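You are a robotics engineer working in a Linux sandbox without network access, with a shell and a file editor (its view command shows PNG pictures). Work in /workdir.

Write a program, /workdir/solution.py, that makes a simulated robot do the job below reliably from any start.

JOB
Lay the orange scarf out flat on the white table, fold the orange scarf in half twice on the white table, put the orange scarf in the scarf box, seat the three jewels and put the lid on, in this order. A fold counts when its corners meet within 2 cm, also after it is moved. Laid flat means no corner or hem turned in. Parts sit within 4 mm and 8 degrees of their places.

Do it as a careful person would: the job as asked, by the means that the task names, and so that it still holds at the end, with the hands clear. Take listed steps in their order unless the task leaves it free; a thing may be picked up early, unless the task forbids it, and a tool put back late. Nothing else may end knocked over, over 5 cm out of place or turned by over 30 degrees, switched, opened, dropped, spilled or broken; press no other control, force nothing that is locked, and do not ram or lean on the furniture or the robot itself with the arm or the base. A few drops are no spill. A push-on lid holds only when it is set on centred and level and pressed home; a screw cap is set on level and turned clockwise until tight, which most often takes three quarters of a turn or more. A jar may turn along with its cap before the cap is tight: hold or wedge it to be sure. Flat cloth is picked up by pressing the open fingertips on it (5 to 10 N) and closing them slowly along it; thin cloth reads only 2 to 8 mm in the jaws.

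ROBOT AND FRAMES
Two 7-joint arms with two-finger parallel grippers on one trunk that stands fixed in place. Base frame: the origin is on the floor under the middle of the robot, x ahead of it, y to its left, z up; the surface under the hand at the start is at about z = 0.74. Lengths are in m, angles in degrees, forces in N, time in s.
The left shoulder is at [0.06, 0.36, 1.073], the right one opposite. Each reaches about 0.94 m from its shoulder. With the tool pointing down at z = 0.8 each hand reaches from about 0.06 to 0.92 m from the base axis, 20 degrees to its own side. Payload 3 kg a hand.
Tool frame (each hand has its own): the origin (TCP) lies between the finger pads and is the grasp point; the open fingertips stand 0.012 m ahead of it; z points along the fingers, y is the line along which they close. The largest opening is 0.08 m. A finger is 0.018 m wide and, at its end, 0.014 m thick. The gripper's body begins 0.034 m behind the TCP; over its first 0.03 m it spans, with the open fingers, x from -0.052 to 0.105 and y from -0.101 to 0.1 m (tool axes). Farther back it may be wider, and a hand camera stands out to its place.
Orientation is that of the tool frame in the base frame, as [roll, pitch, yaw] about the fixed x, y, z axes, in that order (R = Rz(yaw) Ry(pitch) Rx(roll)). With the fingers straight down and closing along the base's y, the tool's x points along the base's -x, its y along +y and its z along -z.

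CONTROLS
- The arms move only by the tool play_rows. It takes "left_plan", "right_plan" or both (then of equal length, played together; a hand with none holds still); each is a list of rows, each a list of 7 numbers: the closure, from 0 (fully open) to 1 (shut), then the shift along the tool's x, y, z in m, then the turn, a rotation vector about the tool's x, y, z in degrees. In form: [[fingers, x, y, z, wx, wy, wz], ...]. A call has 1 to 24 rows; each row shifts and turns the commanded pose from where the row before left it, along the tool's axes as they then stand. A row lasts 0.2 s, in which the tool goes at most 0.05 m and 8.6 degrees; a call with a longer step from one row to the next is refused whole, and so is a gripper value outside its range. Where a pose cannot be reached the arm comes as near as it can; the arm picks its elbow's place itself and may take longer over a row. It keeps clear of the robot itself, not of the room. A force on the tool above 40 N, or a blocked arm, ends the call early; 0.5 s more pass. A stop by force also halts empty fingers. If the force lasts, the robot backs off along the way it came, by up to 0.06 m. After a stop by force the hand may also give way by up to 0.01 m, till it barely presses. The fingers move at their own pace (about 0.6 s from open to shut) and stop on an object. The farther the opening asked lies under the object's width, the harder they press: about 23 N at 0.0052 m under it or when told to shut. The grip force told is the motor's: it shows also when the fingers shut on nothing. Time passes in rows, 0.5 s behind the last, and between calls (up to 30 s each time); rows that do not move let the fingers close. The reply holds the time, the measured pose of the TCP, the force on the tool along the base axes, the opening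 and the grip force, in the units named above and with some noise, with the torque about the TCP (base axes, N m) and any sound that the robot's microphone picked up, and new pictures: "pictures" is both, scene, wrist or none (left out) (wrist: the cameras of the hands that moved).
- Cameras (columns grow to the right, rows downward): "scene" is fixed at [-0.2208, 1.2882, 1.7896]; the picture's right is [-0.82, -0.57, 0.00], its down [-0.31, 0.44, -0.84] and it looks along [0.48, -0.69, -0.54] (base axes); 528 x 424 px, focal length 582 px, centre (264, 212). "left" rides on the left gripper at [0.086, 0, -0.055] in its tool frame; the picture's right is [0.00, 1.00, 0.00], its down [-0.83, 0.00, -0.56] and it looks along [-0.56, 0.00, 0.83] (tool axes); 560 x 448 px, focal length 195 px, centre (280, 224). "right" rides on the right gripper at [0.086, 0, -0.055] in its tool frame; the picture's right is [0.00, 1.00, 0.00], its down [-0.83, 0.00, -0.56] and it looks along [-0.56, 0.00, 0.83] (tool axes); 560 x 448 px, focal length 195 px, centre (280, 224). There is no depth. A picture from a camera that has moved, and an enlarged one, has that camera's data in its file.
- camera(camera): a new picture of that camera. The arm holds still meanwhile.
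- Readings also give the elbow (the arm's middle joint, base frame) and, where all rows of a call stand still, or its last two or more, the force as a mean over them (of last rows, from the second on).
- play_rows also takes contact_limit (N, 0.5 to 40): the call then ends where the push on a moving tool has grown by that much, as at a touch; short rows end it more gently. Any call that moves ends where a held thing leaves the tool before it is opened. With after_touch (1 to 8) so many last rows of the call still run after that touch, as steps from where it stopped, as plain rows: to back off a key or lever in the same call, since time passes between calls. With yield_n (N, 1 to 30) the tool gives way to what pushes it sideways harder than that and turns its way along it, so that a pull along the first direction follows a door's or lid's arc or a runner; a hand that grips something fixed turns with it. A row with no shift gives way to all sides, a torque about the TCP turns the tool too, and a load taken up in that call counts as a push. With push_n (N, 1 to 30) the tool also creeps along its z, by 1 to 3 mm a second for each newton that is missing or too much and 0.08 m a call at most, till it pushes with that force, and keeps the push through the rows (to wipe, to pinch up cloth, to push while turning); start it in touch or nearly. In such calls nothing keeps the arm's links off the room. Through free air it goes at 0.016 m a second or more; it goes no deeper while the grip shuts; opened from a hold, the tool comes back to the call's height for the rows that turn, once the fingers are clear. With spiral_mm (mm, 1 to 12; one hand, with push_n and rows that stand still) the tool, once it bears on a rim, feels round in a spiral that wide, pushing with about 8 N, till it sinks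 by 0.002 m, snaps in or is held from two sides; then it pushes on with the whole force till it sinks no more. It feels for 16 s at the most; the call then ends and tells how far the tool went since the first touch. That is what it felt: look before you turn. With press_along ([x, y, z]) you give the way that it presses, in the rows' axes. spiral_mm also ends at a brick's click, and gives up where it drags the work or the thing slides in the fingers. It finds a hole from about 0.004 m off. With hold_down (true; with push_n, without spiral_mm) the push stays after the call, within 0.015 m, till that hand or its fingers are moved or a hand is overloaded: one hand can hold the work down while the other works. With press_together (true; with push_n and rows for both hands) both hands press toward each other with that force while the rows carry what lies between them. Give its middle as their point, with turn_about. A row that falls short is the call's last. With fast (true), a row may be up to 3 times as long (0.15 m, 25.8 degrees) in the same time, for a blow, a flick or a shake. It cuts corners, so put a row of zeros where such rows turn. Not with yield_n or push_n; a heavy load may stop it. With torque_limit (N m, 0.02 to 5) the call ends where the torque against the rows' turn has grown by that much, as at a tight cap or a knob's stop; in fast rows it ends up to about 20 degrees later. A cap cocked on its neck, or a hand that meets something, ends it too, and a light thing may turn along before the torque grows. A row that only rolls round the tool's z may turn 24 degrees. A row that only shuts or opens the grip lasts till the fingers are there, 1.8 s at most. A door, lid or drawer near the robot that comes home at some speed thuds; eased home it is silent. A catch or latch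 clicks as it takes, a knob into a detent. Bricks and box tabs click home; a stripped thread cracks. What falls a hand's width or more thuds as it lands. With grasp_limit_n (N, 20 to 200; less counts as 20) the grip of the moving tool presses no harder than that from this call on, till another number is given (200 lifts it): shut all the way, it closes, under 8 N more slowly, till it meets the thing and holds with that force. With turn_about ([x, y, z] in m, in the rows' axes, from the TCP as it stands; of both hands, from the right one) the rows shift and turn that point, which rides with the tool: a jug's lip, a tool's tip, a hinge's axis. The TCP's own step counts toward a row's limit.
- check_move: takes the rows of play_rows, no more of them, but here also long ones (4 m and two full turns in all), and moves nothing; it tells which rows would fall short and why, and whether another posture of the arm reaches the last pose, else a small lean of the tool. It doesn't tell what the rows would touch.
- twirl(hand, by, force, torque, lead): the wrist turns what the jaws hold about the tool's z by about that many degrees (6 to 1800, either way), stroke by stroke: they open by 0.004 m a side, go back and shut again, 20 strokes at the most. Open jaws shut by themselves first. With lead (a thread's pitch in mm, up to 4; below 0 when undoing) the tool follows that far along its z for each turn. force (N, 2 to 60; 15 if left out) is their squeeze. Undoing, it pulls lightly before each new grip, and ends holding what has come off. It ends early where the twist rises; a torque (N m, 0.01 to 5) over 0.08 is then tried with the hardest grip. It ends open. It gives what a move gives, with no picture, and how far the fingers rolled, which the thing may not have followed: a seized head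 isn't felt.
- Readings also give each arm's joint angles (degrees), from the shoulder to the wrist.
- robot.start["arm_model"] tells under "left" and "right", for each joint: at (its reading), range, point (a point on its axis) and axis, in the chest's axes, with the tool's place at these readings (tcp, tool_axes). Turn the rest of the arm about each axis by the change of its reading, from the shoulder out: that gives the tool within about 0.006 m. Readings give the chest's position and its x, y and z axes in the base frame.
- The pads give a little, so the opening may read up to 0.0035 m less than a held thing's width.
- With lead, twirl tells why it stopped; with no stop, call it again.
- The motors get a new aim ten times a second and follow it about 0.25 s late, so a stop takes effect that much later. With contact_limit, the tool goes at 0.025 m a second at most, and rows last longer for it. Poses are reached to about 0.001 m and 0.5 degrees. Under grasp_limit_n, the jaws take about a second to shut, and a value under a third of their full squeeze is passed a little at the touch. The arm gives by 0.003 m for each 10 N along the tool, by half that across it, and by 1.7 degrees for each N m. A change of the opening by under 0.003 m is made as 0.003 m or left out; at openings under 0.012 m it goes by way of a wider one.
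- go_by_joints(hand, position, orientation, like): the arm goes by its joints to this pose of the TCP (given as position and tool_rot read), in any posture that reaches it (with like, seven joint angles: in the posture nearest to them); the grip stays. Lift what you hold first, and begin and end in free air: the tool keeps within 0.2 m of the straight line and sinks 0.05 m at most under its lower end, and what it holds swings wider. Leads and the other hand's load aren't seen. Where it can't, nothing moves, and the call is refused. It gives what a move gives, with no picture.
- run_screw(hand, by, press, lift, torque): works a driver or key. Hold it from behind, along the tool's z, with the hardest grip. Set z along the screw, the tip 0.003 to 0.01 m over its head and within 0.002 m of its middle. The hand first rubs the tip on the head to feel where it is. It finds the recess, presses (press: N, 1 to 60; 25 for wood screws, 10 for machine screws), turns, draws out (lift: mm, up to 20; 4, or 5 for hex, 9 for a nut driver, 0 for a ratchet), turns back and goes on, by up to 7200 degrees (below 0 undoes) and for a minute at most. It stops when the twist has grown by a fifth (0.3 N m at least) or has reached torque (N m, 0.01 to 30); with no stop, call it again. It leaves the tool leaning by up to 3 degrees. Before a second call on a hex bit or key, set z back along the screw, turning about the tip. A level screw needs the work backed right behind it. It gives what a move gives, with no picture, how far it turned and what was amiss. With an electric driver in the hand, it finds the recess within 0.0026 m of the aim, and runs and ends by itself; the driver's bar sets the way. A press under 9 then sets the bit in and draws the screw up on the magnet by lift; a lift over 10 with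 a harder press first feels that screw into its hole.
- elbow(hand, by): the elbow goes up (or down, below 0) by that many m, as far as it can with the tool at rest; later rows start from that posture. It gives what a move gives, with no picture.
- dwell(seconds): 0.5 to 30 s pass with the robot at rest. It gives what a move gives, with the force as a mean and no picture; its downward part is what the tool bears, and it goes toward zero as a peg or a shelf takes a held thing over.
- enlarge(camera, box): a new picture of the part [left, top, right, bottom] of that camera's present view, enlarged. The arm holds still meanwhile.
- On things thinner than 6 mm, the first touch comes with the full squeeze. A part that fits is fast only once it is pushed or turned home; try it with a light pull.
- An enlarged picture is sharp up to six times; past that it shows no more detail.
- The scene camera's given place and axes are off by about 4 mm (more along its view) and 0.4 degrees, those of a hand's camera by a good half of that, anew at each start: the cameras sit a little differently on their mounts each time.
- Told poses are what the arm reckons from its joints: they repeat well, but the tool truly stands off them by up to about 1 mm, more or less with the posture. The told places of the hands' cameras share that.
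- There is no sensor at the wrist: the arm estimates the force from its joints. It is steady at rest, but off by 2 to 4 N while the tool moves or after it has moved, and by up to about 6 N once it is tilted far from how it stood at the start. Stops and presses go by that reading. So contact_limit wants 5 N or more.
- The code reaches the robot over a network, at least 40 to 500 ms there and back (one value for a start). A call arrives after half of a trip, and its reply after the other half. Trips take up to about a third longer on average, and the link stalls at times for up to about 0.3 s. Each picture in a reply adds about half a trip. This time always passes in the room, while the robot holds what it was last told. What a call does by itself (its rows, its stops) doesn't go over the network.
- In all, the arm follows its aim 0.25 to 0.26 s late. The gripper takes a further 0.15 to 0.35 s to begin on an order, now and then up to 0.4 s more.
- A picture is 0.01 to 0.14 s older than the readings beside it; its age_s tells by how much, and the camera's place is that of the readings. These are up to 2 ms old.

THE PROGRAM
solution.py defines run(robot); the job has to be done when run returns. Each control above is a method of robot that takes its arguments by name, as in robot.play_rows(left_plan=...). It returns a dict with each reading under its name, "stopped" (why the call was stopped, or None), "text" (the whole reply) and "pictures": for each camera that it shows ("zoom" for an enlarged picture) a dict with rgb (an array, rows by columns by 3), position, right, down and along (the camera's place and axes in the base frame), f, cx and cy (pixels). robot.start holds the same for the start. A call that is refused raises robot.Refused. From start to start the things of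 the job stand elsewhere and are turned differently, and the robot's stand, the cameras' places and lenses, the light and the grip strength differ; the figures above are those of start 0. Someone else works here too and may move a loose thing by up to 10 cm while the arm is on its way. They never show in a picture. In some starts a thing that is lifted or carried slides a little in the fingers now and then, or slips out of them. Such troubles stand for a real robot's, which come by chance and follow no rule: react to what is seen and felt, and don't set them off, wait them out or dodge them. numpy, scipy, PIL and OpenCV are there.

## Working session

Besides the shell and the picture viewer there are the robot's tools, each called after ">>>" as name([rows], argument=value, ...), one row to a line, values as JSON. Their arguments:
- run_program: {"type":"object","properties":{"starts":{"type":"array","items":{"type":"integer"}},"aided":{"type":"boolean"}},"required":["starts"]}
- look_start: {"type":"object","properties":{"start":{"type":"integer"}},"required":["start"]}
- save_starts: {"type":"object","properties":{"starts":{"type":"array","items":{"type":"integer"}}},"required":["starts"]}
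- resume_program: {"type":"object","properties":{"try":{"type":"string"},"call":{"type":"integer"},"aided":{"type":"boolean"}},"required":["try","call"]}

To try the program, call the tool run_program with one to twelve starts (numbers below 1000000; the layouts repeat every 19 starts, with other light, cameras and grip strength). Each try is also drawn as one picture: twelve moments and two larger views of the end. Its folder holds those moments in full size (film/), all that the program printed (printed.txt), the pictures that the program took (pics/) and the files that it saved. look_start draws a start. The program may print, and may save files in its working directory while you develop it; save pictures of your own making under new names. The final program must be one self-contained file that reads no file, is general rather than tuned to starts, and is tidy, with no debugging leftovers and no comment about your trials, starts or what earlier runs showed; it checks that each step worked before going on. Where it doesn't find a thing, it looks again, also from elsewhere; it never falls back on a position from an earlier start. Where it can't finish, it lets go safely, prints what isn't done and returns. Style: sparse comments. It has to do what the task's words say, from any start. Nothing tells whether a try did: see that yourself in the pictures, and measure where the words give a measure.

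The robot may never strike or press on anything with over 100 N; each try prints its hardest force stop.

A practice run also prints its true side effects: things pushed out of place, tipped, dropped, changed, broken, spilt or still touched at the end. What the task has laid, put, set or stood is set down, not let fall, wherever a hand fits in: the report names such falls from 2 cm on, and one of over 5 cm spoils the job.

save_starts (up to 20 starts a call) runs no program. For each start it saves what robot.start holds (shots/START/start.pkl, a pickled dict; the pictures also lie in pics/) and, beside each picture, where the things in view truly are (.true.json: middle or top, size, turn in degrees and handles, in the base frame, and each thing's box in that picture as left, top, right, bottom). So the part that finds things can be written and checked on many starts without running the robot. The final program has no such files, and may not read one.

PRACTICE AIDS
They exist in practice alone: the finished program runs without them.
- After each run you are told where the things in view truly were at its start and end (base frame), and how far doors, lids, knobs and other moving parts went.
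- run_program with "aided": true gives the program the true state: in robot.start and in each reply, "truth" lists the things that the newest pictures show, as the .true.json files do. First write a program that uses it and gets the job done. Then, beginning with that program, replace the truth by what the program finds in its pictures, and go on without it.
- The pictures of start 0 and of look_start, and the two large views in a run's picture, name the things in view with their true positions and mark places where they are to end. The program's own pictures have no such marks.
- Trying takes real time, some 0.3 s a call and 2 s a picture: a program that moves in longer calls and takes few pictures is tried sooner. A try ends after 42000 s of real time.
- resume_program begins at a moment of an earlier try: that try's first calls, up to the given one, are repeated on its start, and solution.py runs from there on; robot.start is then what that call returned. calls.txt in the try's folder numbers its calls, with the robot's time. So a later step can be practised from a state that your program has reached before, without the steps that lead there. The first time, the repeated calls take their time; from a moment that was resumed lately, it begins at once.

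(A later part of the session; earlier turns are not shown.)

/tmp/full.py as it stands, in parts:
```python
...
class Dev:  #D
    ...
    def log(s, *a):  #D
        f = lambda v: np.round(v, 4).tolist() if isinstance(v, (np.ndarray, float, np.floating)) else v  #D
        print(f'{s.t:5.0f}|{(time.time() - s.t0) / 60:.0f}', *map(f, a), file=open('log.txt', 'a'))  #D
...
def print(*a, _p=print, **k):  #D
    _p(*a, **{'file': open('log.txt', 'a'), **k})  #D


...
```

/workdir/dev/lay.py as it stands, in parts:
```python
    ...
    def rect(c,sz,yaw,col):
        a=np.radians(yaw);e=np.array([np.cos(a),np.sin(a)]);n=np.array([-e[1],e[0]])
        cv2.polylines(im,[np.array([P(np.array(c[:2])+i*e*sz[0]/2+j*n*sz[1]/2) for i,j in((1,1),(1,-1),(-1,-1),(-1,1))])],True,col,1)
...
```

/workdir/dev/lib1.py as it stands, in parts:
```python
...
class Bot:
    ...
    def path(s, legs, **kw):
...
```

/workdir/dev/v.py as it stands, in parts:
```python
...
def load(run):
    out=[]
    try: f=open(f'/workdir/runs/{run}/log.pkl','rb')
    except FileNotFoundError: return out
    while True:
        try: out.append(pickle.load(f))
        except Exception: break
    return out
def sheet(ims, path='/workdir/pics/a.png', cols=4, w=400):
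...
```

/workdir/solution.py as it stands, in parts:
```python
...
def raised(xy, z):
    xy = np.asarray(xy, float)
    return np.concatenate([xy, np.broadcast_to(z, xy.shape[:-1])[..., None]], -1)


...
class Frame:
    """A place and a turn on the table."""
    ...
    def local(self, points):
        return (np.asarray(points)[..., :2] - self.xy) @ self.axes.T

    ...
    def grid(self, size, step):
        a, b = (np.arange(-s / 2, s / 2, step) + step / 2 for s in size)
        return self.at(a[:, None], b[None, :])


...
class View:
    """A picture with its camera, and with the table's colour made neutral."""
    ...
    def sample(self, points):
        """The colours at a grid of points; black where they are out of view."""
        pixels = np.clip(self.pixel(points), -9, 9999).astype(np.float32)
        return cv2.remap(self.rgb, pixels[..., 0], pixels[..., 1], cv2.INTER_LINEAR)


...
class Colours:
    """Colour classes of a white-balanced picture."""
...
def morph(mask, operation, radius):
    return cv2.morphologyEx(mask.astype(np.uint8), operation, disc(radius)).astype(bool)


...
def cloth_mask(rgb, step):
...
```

View /workdir/pics/a.png

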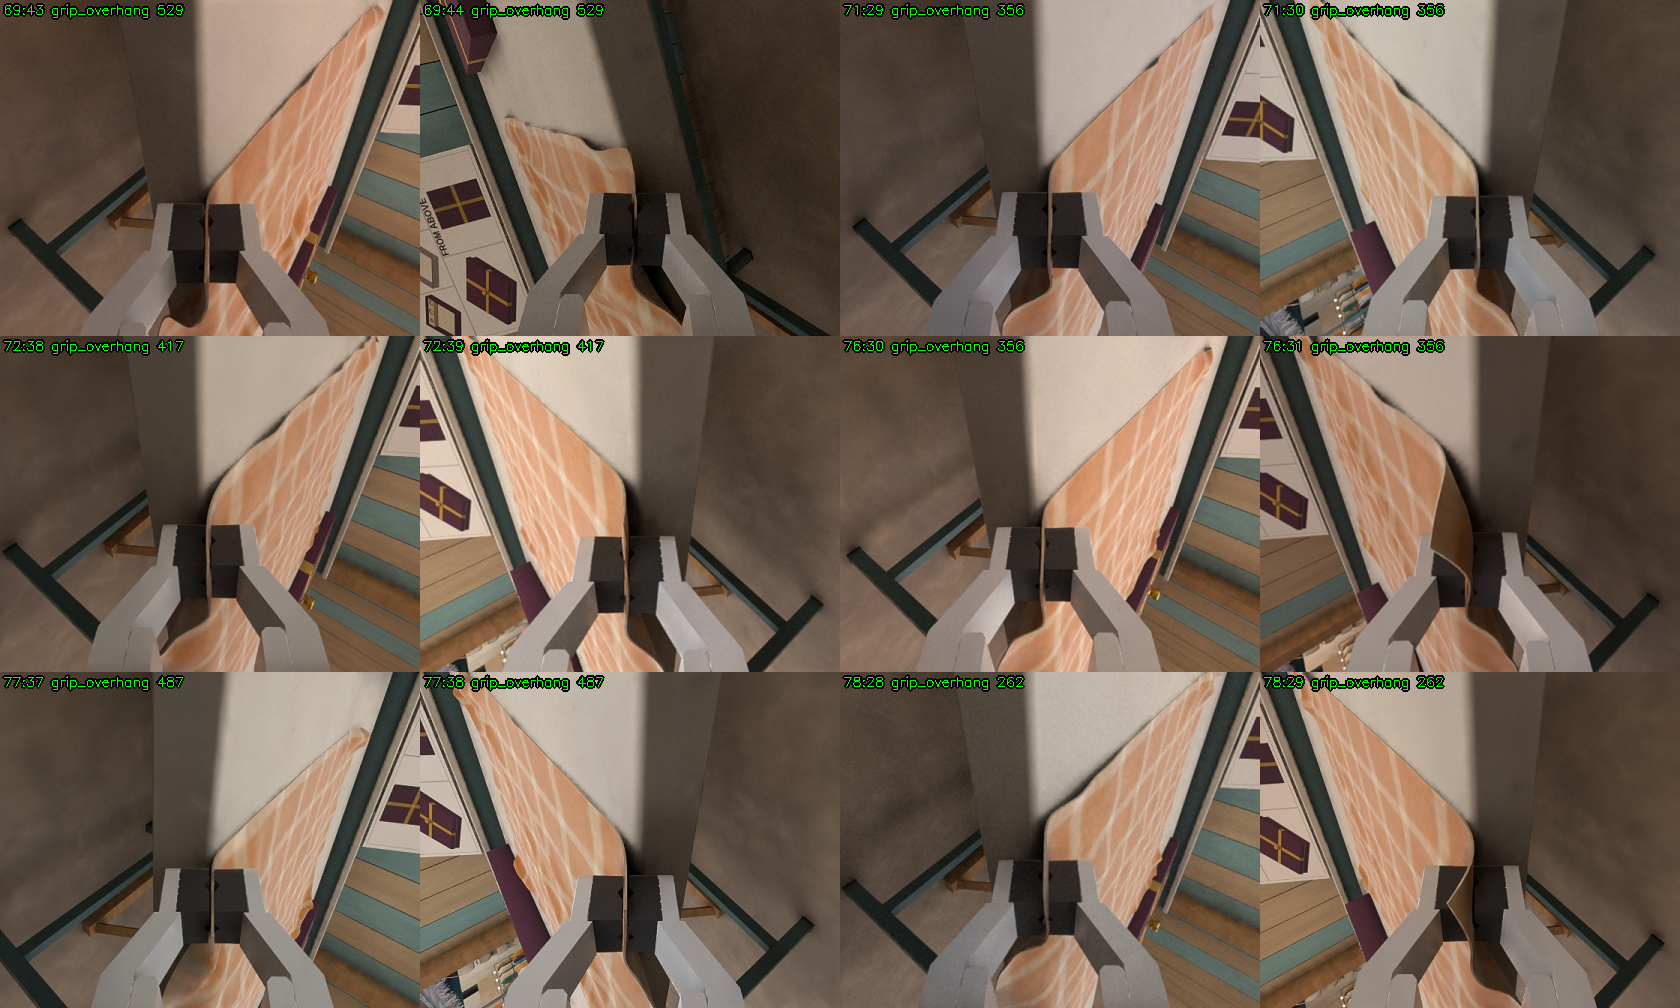

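```bash
cd /workdir; cat dev/v.py | head -30; cat > dev/cc.py <<'E'
# cc.py run start:time,... : rectified crops round the four true corners
import sys,numpy as np,cv2
sys.path[:0]=['/workdir/dev','/workdir']; from v import load,sheet
import solution as S
run=sys.argv[1]; ims=[]; R=float(sys.argv[3]) if len(sys.argv)>3 else .05
for it in sys.argv[2].split(','):
    k,t=it.split(':'); P=load(f'{run}_start{k}'); p=min(P,key=lambda p:abs(p['t']-float(t)))
    v=S.View(p['pic'],p['white'] if p['white'] is not None else np.ones(3),p['mount']); c=np.array(p['truth']['orange scarf']['own_corners'])
    for q in sorted(c,key=lambda q:(q[0]>c[:,0].mean(),q[1])):
        g=S.Frame(q).grid((2*R,2*R),R/125); im=np.clip(v.sample(S.raised(g,.742)),0,255).astype(np.uint8).copy()
        cv2.circle(im,(125,125),3,(0,0,255),1); ims.append((im,f'{k} z{q[2]*1000-741:.0f}'))
sheet(ims,cols=8,w=250)
E
python3 dev/cc.py 034 69:551,70:371,72:445,76:381,77:609,78:289,79:700,75:578
```

```text
import sys, pickle, glob, numpy as np, cv2
def load(run):
    out=[]
    try: f=open(f'/workdir/runs/{run}/log.pkl','rb')
    except FileNotFoundError: return out
    while True:
        try: out.append(pickle.load(f))
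        except Exception: break
    return out
def sheet(ims, path='/workdir/pics/a.png', cols=4, w=400):
    tiles=[]
    for im,txt in ims:
        im=np.ascontiguousarray(np.clip(im,0,255).astype(np.uint8))
        s=min(w/im.shape[1], w*0.8/im.shape[0]); im=cv2.resize(im,(int(im.shape[1]*s),int(im.shape[0]*s)),interpolation=cv2.INTER_AREA)
        t=np.zeros((int(w*0.8),w,3),np.uint8); t[:im.shape[0],:im.shape[1]]=im
        cv2.putText(t,txt,(3,14),0,0.45,(0,0,0),3); cv2.putText(t,txt,(3,14),0,0.45,(0,255,0),1); tiles.append(t)
    cols=min(cols,len(tiles))
    while len(tiles)%cols: tiles.append(np.zeros_like(tiles[0]))
    cv2.imwrite(path,np.vstack([np.hstack(tiles[i:i+cols]) for i in range(0,len(tiles),cols)])[...,::-1])
if __name__=='__main__':
    # usage: v.py [cols=4] [w=400] run:idx,idx | run:tag | run (list)
    ims=[];kw={}
    for a in sys.argv[1:]:
        if '=' in a: k,v=a.split('='); kw[k]=int(v) if v.isdigit() else v; continue
        run,_,sel=a.partition(':')
        r,s=run.split('_'); P=load(f'{r}_start{s}')
        if not sel: print(run,' '.join(f"{i}:{p['tag']}@{p['t']:.0f}" for i,p in enumerate(P))); continue
        for x in sel.split(','):
            if x.lstrip('-').isdigit(): idx=[int(x)%len(P)]
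            elif '..' in x: a0,b0=x.split('..'); idx=range(int(a0),min(int(b0)+1,len(P)))
```

View /workdir/pics/a.png

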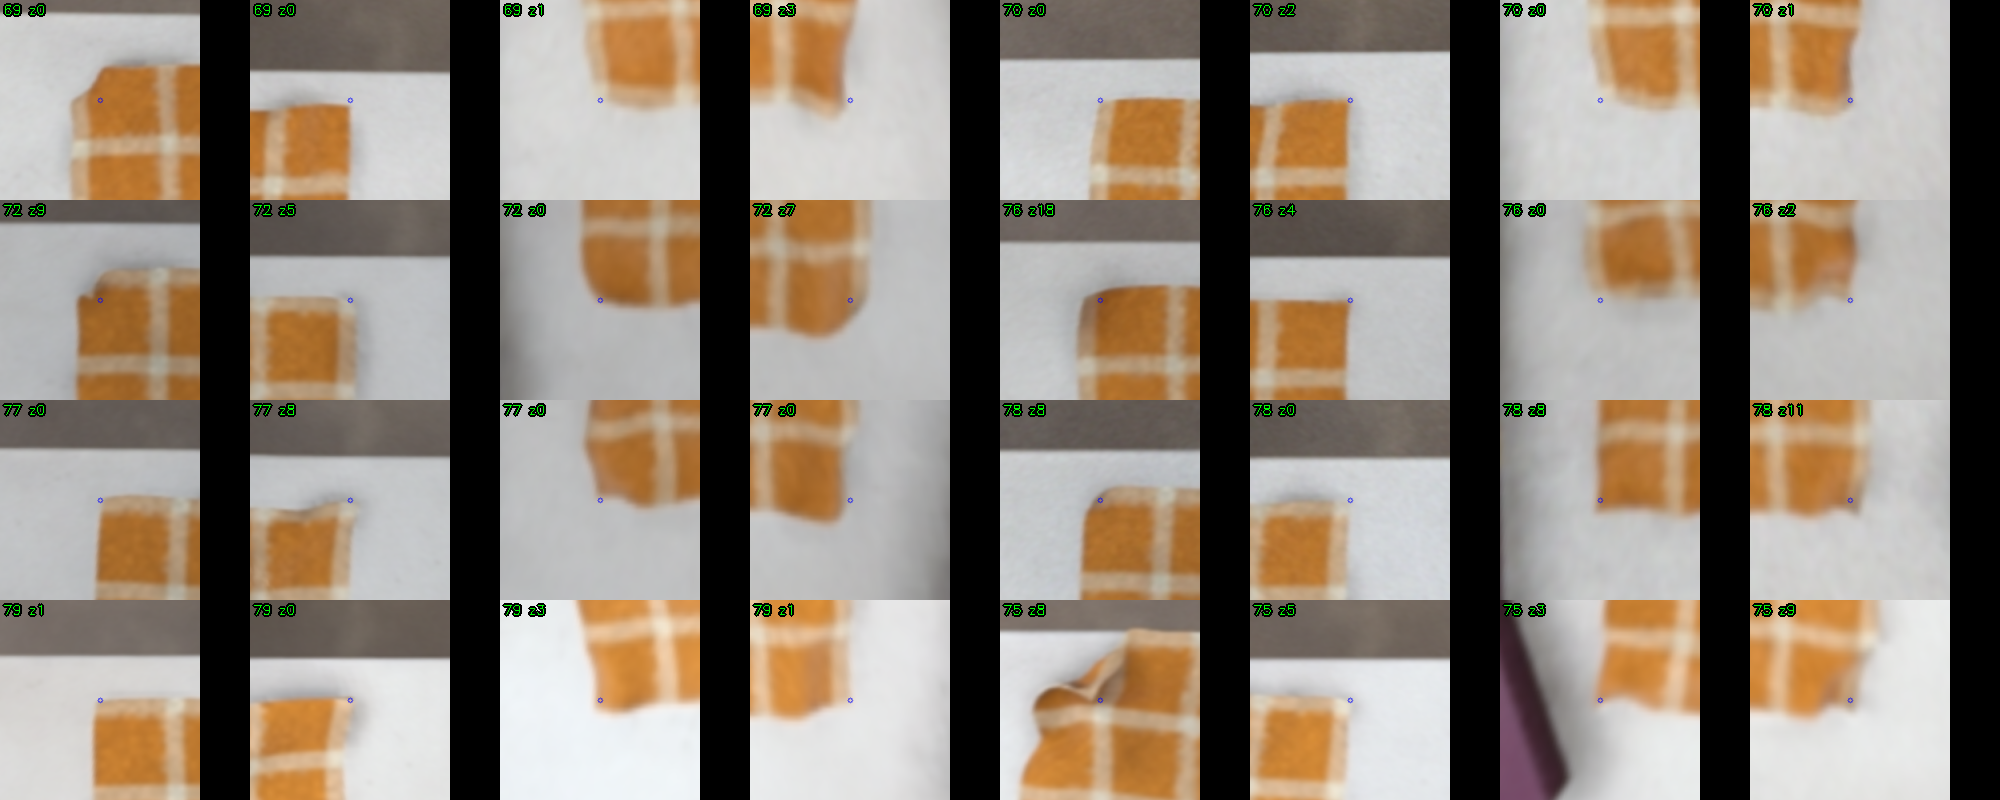

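```bash
cd /workdir; cat > dev/ap2.py <<'E'
import sys,re,glob,numpy as np
def T(l): return np.array(eval(re.search(r' T (\[\[.*\]\]) ',l).group(1)))
for d in sorted(glob.glob(f'/workdir/runs/{sys.argv[1]}_start*')):
    L=[l for l in open(d+'/log.txt') if ' T [[' in l or ' tip ' in l]; out=[]
    for i,l in enumerate(L):
        if ' tip ' in l:
            xy=np.array(eval(re.search(r'tip (\[.*\])',l).group(1))); c=T(L[i-1]) if ' T [[' in L[i-1] else None
            if c is not None: dd=np.linalg.norm(c[:,:2]-xy,axis=1); pick='pick%3d/z%2d'%(dd.min()*1e3,c[dd.argmin(),2]*1e3-741)
        if ' apex ' in l and ' apex ' not in L[i-2]:
            c=T(l); a=np.array(eval(re.search(r'apex (\[.*?\])',l).group(1))); o=np.argsort(np.linalg.norm(c[:,:2]-a,axis=1))
            w=next((m for m in L[i:] if 'watch' in m),None); ar=w.split()[2] if w else '?'
            print(d[-2:],l.split()[0],pick,'first',((c[o[0],:2]-a)*1e3).astype(int),'second',((c[o[1],:2]-a)*1e3).astype(int),'z',(c[o[:2],2]*1e3-741).astype(int),'->',ar)
E
python3 dev/ap2.py 034
```

```text
69 243|25 pick 21/z 1 first [-1  3] second [-70 -95] z [3 2] -> 0.709
69 372|41 pick 12/z 0 first [-12   8] second [-10  17] z [ 0 10] -> 0.498
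69 472|52 pick 16/z17 first [3 0] second [-49  -2] z [0 8] -> 0.839
70 182|21 pick 21/z 0 first [0 1] second [-33   6] z [1 0] -> 1.004
71 163|18 pick 73/z 9 first [1 0] second [ -40 -136] z [ 0 15] -> 0.5
71 292|35 pick 20/z 0 first [2 3] second [-55 -32] z [0 0] -> 0.944
72 353|43 pick 12/z 0 first [-4  7] second [-112   19] z [8 0] -> 0.988
73 178|21 pick 64/z18 first [6 6] second [-116  113] z [0 0] -> 0.881
73 574|62 pick 16/z 0 first [0 2] second [-132 -114] z [5 0] -> 1.002
73 828|118 pick152/z 0 first [0 2] second [ -9 -20] z [3 0] -> ?
74 210|22 pick 30/z 0 first [1 4] second [-191   88] z [2 7] -> 0.687
74 301|34 pick 23/z 0 first [2 1] second [-32   3] z [0 0] -> 0.538
74 399|44 pick 25/z11 first [1 5] second [-20 -10] z [ 0 10] -> 0.532
74 494|55 pick 22/z 5 first [-2 11] second [-10  11] z [5 0] -> 0.453
74 599|75 pick 30/z 5 first [-1  2] second [-19   7] z [7 0] -> 0.487
74 687|98 pick 23/z11 first [-2  2] second [-15  -5] z [11  0] -> 0.493
74 778|124 pick 24/z 7 first [-3 13] second [-15  13] z [0 0] -> ?
75 201|17 pick 21/z 0 first [0 3] second [-52   6] z [3 1] -> 0.499
75 315|31 pick 24/z14 first [-2  4] second [-46   2] z [10  0] -> 0.495
75 421|44 pick 23/z12 first [-4  2] second [-93 -12] z [10  0] -> 0.936
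76 201|22 pick 57/z32 first [ 1 -1] second [-6 60] z [1 0] -> 0.527
76 295|34 pick 20/z 0 first [2 0] second [-82 -21] z [0 2] -> 0.975
77 212|22 pick 17/z 0 first [0 2] second [-7 -9] z [6 1] -> 0.485
77 324|37 pick 28/z 0 first [1 3] second [-18   5] z [5 7] -> 0.5
77 418|47 pick 29/z 0 first [3 5] second [-94 -80] z [0 1] -> 0.96
78 205|22 pick 23/z 0 first [0 1] second [-38   4] z [4 0] -> 1.011
79 254|22 pick 26/z 0 first [0 1] second [-22 -13] z [3 1] -> 0.473
79 386|40 pick 25/z 0 first [0 9] second [-51  -5] z [0 0] -> 0.883
80 156|21 pick 17/z 0 first [-1  1] second [-8 23] z [0 9] -> 0.502
80 248|32 pick 28/z 0 first [-5  4] second [-50 -21] z [9 0] -> 0.942
80 762|90 pick 13/z 0 first [-5 24] second [-85 -46] z [0 6] -> 0.767
80 861|117 pick 25/z 0 first [-6  8] second [-61 -12] z [9 3] -> ?
```

```bash
cd /workdir; cat > dev/rect.py <<'E'
# rect.py run starts regex [n] [cols] [w]: rectified top views (with true corners) of the pictures just before matching log lines
import sys,re,glob,numpy as np,cv2
sys.path[:0]=['/workdir/dev','/workdir']; from v import load,sheet
import solution as S
run,starts,pat=sys.argv[1:4]; kw=dict(a.split('=') for a in sys.argv[4:]); top=int(kw.pop('n',99)); R=float(kw.pop('r',.22)); z=float(kw.pop('z',.742)); at=kw.pop('at','mean'); ims=[]
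for d in sorted(glob.glob(f'/workdir/runs/{run}_start*'),key=lambda d:int(d.split('start')[-1])):
    k=d.split('start')[-1]
    if starts!='all' and k not in starts.split(','): continue
    P=load(d.split('/')[-1]); n=0; last=-99
    for l in open(d+'/log.txt'):
        if re.search(pat,l) and n<top:
            t=float(l.split('|')[0])
            if t-last<float(kw.get('skip',0)): continue
            last=t; n+=1; p=[p for p in P if p['t']<=t+.6][-1]
            v=S.View(p['pic'],p['white'] if p['white'] is not None else np.ones(3),p['mount']); c=np.array(p['truth'].get('orange scarf',{}).get('own_corners',[[.55,0,.74]]*4))
            m=c.mean(0) if at=='mean' else c[np.argmin(c@eval(at))]
            F=S.Frame(m); g=F.grid((2*R*.8,2*R),R/200); im=np.clip(v.sample(S.raised(g,z)),0,255).astype(np.uint8).copy()
            for i,q in enumerate(c):
                u=(F.local(q)+(R*.8,R))/(R/200); cv2.circle(im,(int(u[1]),int(u[0])),4,[(255,0,0),(0,0,255),(0,160,0),(0,0,0)][i],2)
            ims.append((im,f"{k} {t:.0f}"))
kw.pop('skip',0); sheet(ims,**{k:int(v) for k,v in kw.items()})
E
python3 dev/rect.py 034 69,70,71,72,74,75,76,77,78,79,80 ' trail ' n=3 skip=70 r=.14 at='(.64,.77,0)' cols=7 w=280
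```

```text
(no output)
```

View /workdir/pics/a.png

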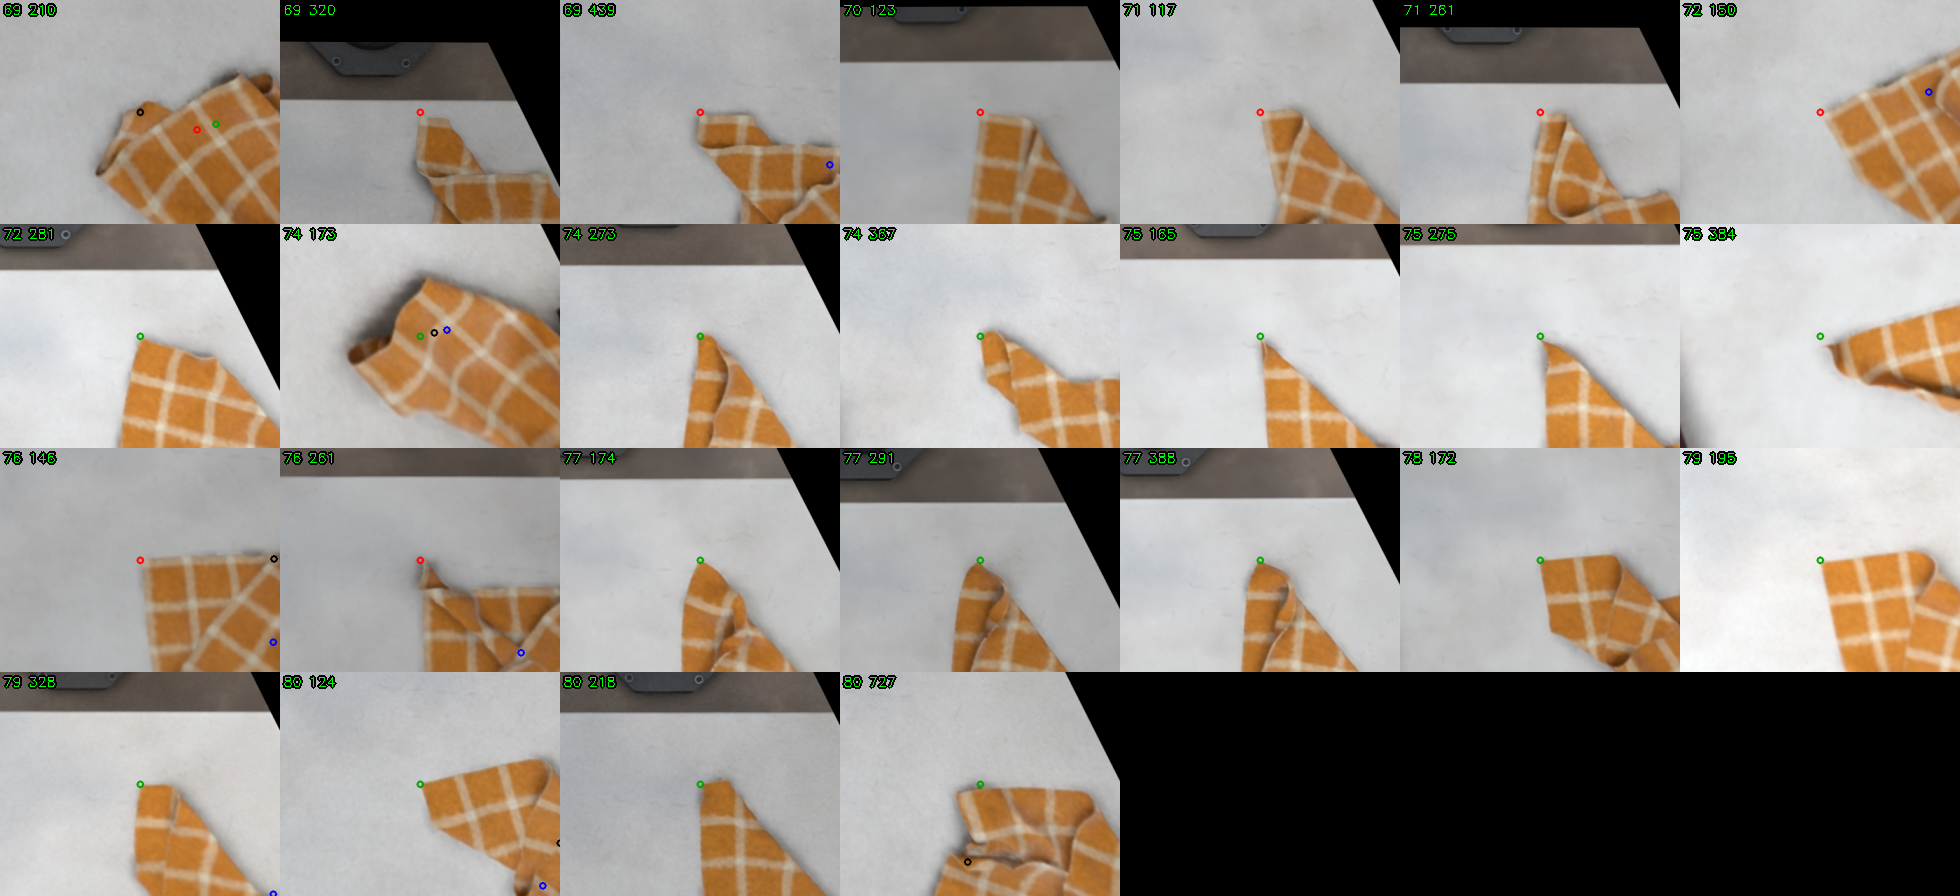

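```bash
cd /workdir; grep -h ' work ' runs/034_start*/log.txt | cut -c1-60; python3 dev/s.py 034 80 'slid|TROUBLE|stopped|K' 200 2 | head -8;  python3 dev/s.py 034 70,71,76 'slid|scooped|K' 120 2 | cut -c1-130; python3 - <<'E'
import sys,numpy as np,glob
sys.path[:0]=['/workdir/dev','/workdir']; from v import load,sheet
import solution as S
ims=[]
for k,t in ((69,581),(70,403),(71,410),(72,473),(73,300),(76,412),(77,638),(78,319),(79,736)):
    p=min(load(f'034_start{k}'),key=lambda p:abs(p['t']-t)); v=S.View(p['pic'],p['white'],p['mount']); c=np.array(p['truth']['orange scarf']['own_corners'])
    g=S.Frame((c[:,0].mean()+.05,c[:,1].mean())).grid((.2,.44),.001); rgb=v.sample(S.raised(g,.742)); m=S.cloth_mask(rgb,.001)
    fl=rgb[:15].reshape(-1,3); print(k,'floor',np.percentile(fl,[50,98],axis=0).round().tolist(),'warmth',np.percentile(S.Colours(fl).warmth,[50,98]).round(2),'cloth',np.median(rgb[m],0).round())
    im=np.clip(rgb,0,255).astype(np.uint8); im[m&~S.morph(m,0,1)]=(0,0,255); ims.append((im,str(k)))
sheet(ims,cols=3,w=600)
E
```

```text
   38|2 work [0.6008, -0.1377] 0.3707
   39|1 work [0.6512, -0.0059] 0.4212
   37|1 work [0.6505, -0.0214] 0.4205
   38|2 work [0.6015, -0.012] 0.3715
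   38|2 work [0.65, -0.0942] 0.42
   37|1 work [0.6505, -0.1186] 0.4205
   45|1 work [0.6015, -0.0791] 0.3715
   38|1 work [0.6505, -0.0573] 0.4205
   40|1 work [0.6013, 0.0314] 0.3713
   38|2 work [0.601, -0.0154] 0.371
   45|2 work [0.601, 0.0] 0.371
   33|1 work [0.6025, -0.0624] 0.3725
== 80
293|38 slid .336 T [[.351,.112,.735],[.693,.072,.754],[.677,-.257,.741],[.356,-.215,.745]] .91 d [323,327,329,344,442,492]
305|38 [stopped in row 5 (L hand): force 47 N]
Trying again: stopped in row 5 (L hand): force 47 N.
305|38 TROUBLE stopped in row 5 (L hand): force 47 N [lay_flat,lay_again,grip_overhang,play] {L: [.371,.092,.731,-89.502,.859,54.397],R: [.369,-.217,.744,77.782,-.346,-54.7]} {L: .0393,R: .0357}
344|40 slid .352 T [[.36,.115,.699],[.67,.08,.754],[.663,-.248,.741],[.342,-.21,.719]] .86 d [316,323,326,328,439,474]
357|41 [stopped in row 5 (R hand): force 43 N]
Trying again: stopped in row 5 (R hand): force 43 N.
== 70
230|25 slid .3446 T [[.746,-.177,.741],[.405,-.18,.729],[.4,.167,.743],[.753,.156,.741]] .96 d [333,341,347,353,483,487]
246|26 scooped {L: .0016,R: .0016} T [[.746,-.177,.741],[.404,-.178,.755],[.403,.167,.756],[.75,.156,.741]] .96 d [333,3
280|29 slid .347 T [[.749,-.18,.741],[.402,-.181,.733],[.4,.167,.742],[.754,.16,.741]] .96 d [340,347,348,354,490,492]
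295|30 scooped {L: .002,R: .0016} T [[.749,-.18,.741],[.403,-.178,.755],[.405,.166,.755],[.753,.16,.741]] .97 d [340,344
330|34 slid .348 T [[.749,-.183,.741],[.401,-.181,.732],[.401,.167,.744],[.755,.159,.742]] .97 d [342,348,348,354,490,49
346|34 scooped {L: .002,R: .0016} T [[.748,-.184,.741],[.402,-.179,.756],[.406,.167,.754],[.755,.159,.742]] .98 d [343,3
422|40 scooped {L: .078,R: .0024} T [[.41,-.171,.738],[.398,-.162,.733],[.402,.187,.74],[.407,.178,.736]] .5 d [11,15,34
== 71
341|39 slid .352 T [[.743,-.2,.741],[.401,-.197,.73],[.406,.152,.725],[.747,.138,.741]] .95 d [338,341,342,349,481,487]
356|40 scooped {L: .0017,R: .0017} T [[.743,-.2,.741],[.401,-.193,.756],[.401,.151,.756],[.747,.138,.741]] .96 d [338,34
427|45 scooped {L: .0799,R: .0022} T [[.409,-.194,.74],[.404,-.191,.741],[.408,.159,.74],[.413,.157,.74]] .5 d [5,5,348,
== 76
342|39 slid .3396 T [[.744,-.242,.741],[.406,-.227,.76],[.4,.11,.735],[.751,.091,.742]] .95 d [333,337,338,351,469,492]
356|40 scooped {L: .0018,R: .0025} T [[.744,-.242,.741],[.409,-.235,.762],[.401,.106,.757],[.749,.091,.742]] .95 d [333,
431|45 scooped {L: .0778,R: .0027} T [[.405,-.228,.74],[.407,-.224,.756],[.4,.121,.742],[.406,.119,.732]] .48 d [11,16,3
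...
69 floor [[98.0, 89.0, 81.0], [113.0, 102.0, 94.0]] warmth [0.16 0.19] cloth [174. 114.  59.]
70 floor [[92.0, 82.0, 74.0], [107.0, 96.0, 88.0]] warmth [0.17 0.21] cloth [167. 109.  58.]
71 floor [[98.0, 90.0, 84.0], [110.0, 101.0, 95.0]] warmth [0.14 0.16] cloth [174. 116.  56.]
72 floor [[93.0, 85.0, 80.0], [114.0, 105.0, 98.0]] warmth [0.14 0.16] cloth [171. 116.  59.]
73 floor [[113.0, 101.0, 93.0], [135.0, 121.0, 112.0]] warmth [0.17 0.2 ] cloth [203. 135.  73.]
76 floor [[99.0, 90.0, 83.0], [119.0, 108.0, 101.0]] warmth [0.15 0.18] cloth [171. 112.  59.]
77 floor [[85.0, 77.0, 72.0], [103.0, 95.0, 89.0]] warmth [0.14 0.17] cloth [151. 101.  51.]
78 floor [[85.0, 78.0, 72.0], [108.0, 99.0, 93.0]] warmth [0.14 0.17] cloth [154. 105.  55.]
79 floor [[103.0, 92.0, 83.0], [129.0, 117.0, 108.0]] warmth [0.17 0.22] cloth [204. 139.  72.]
```

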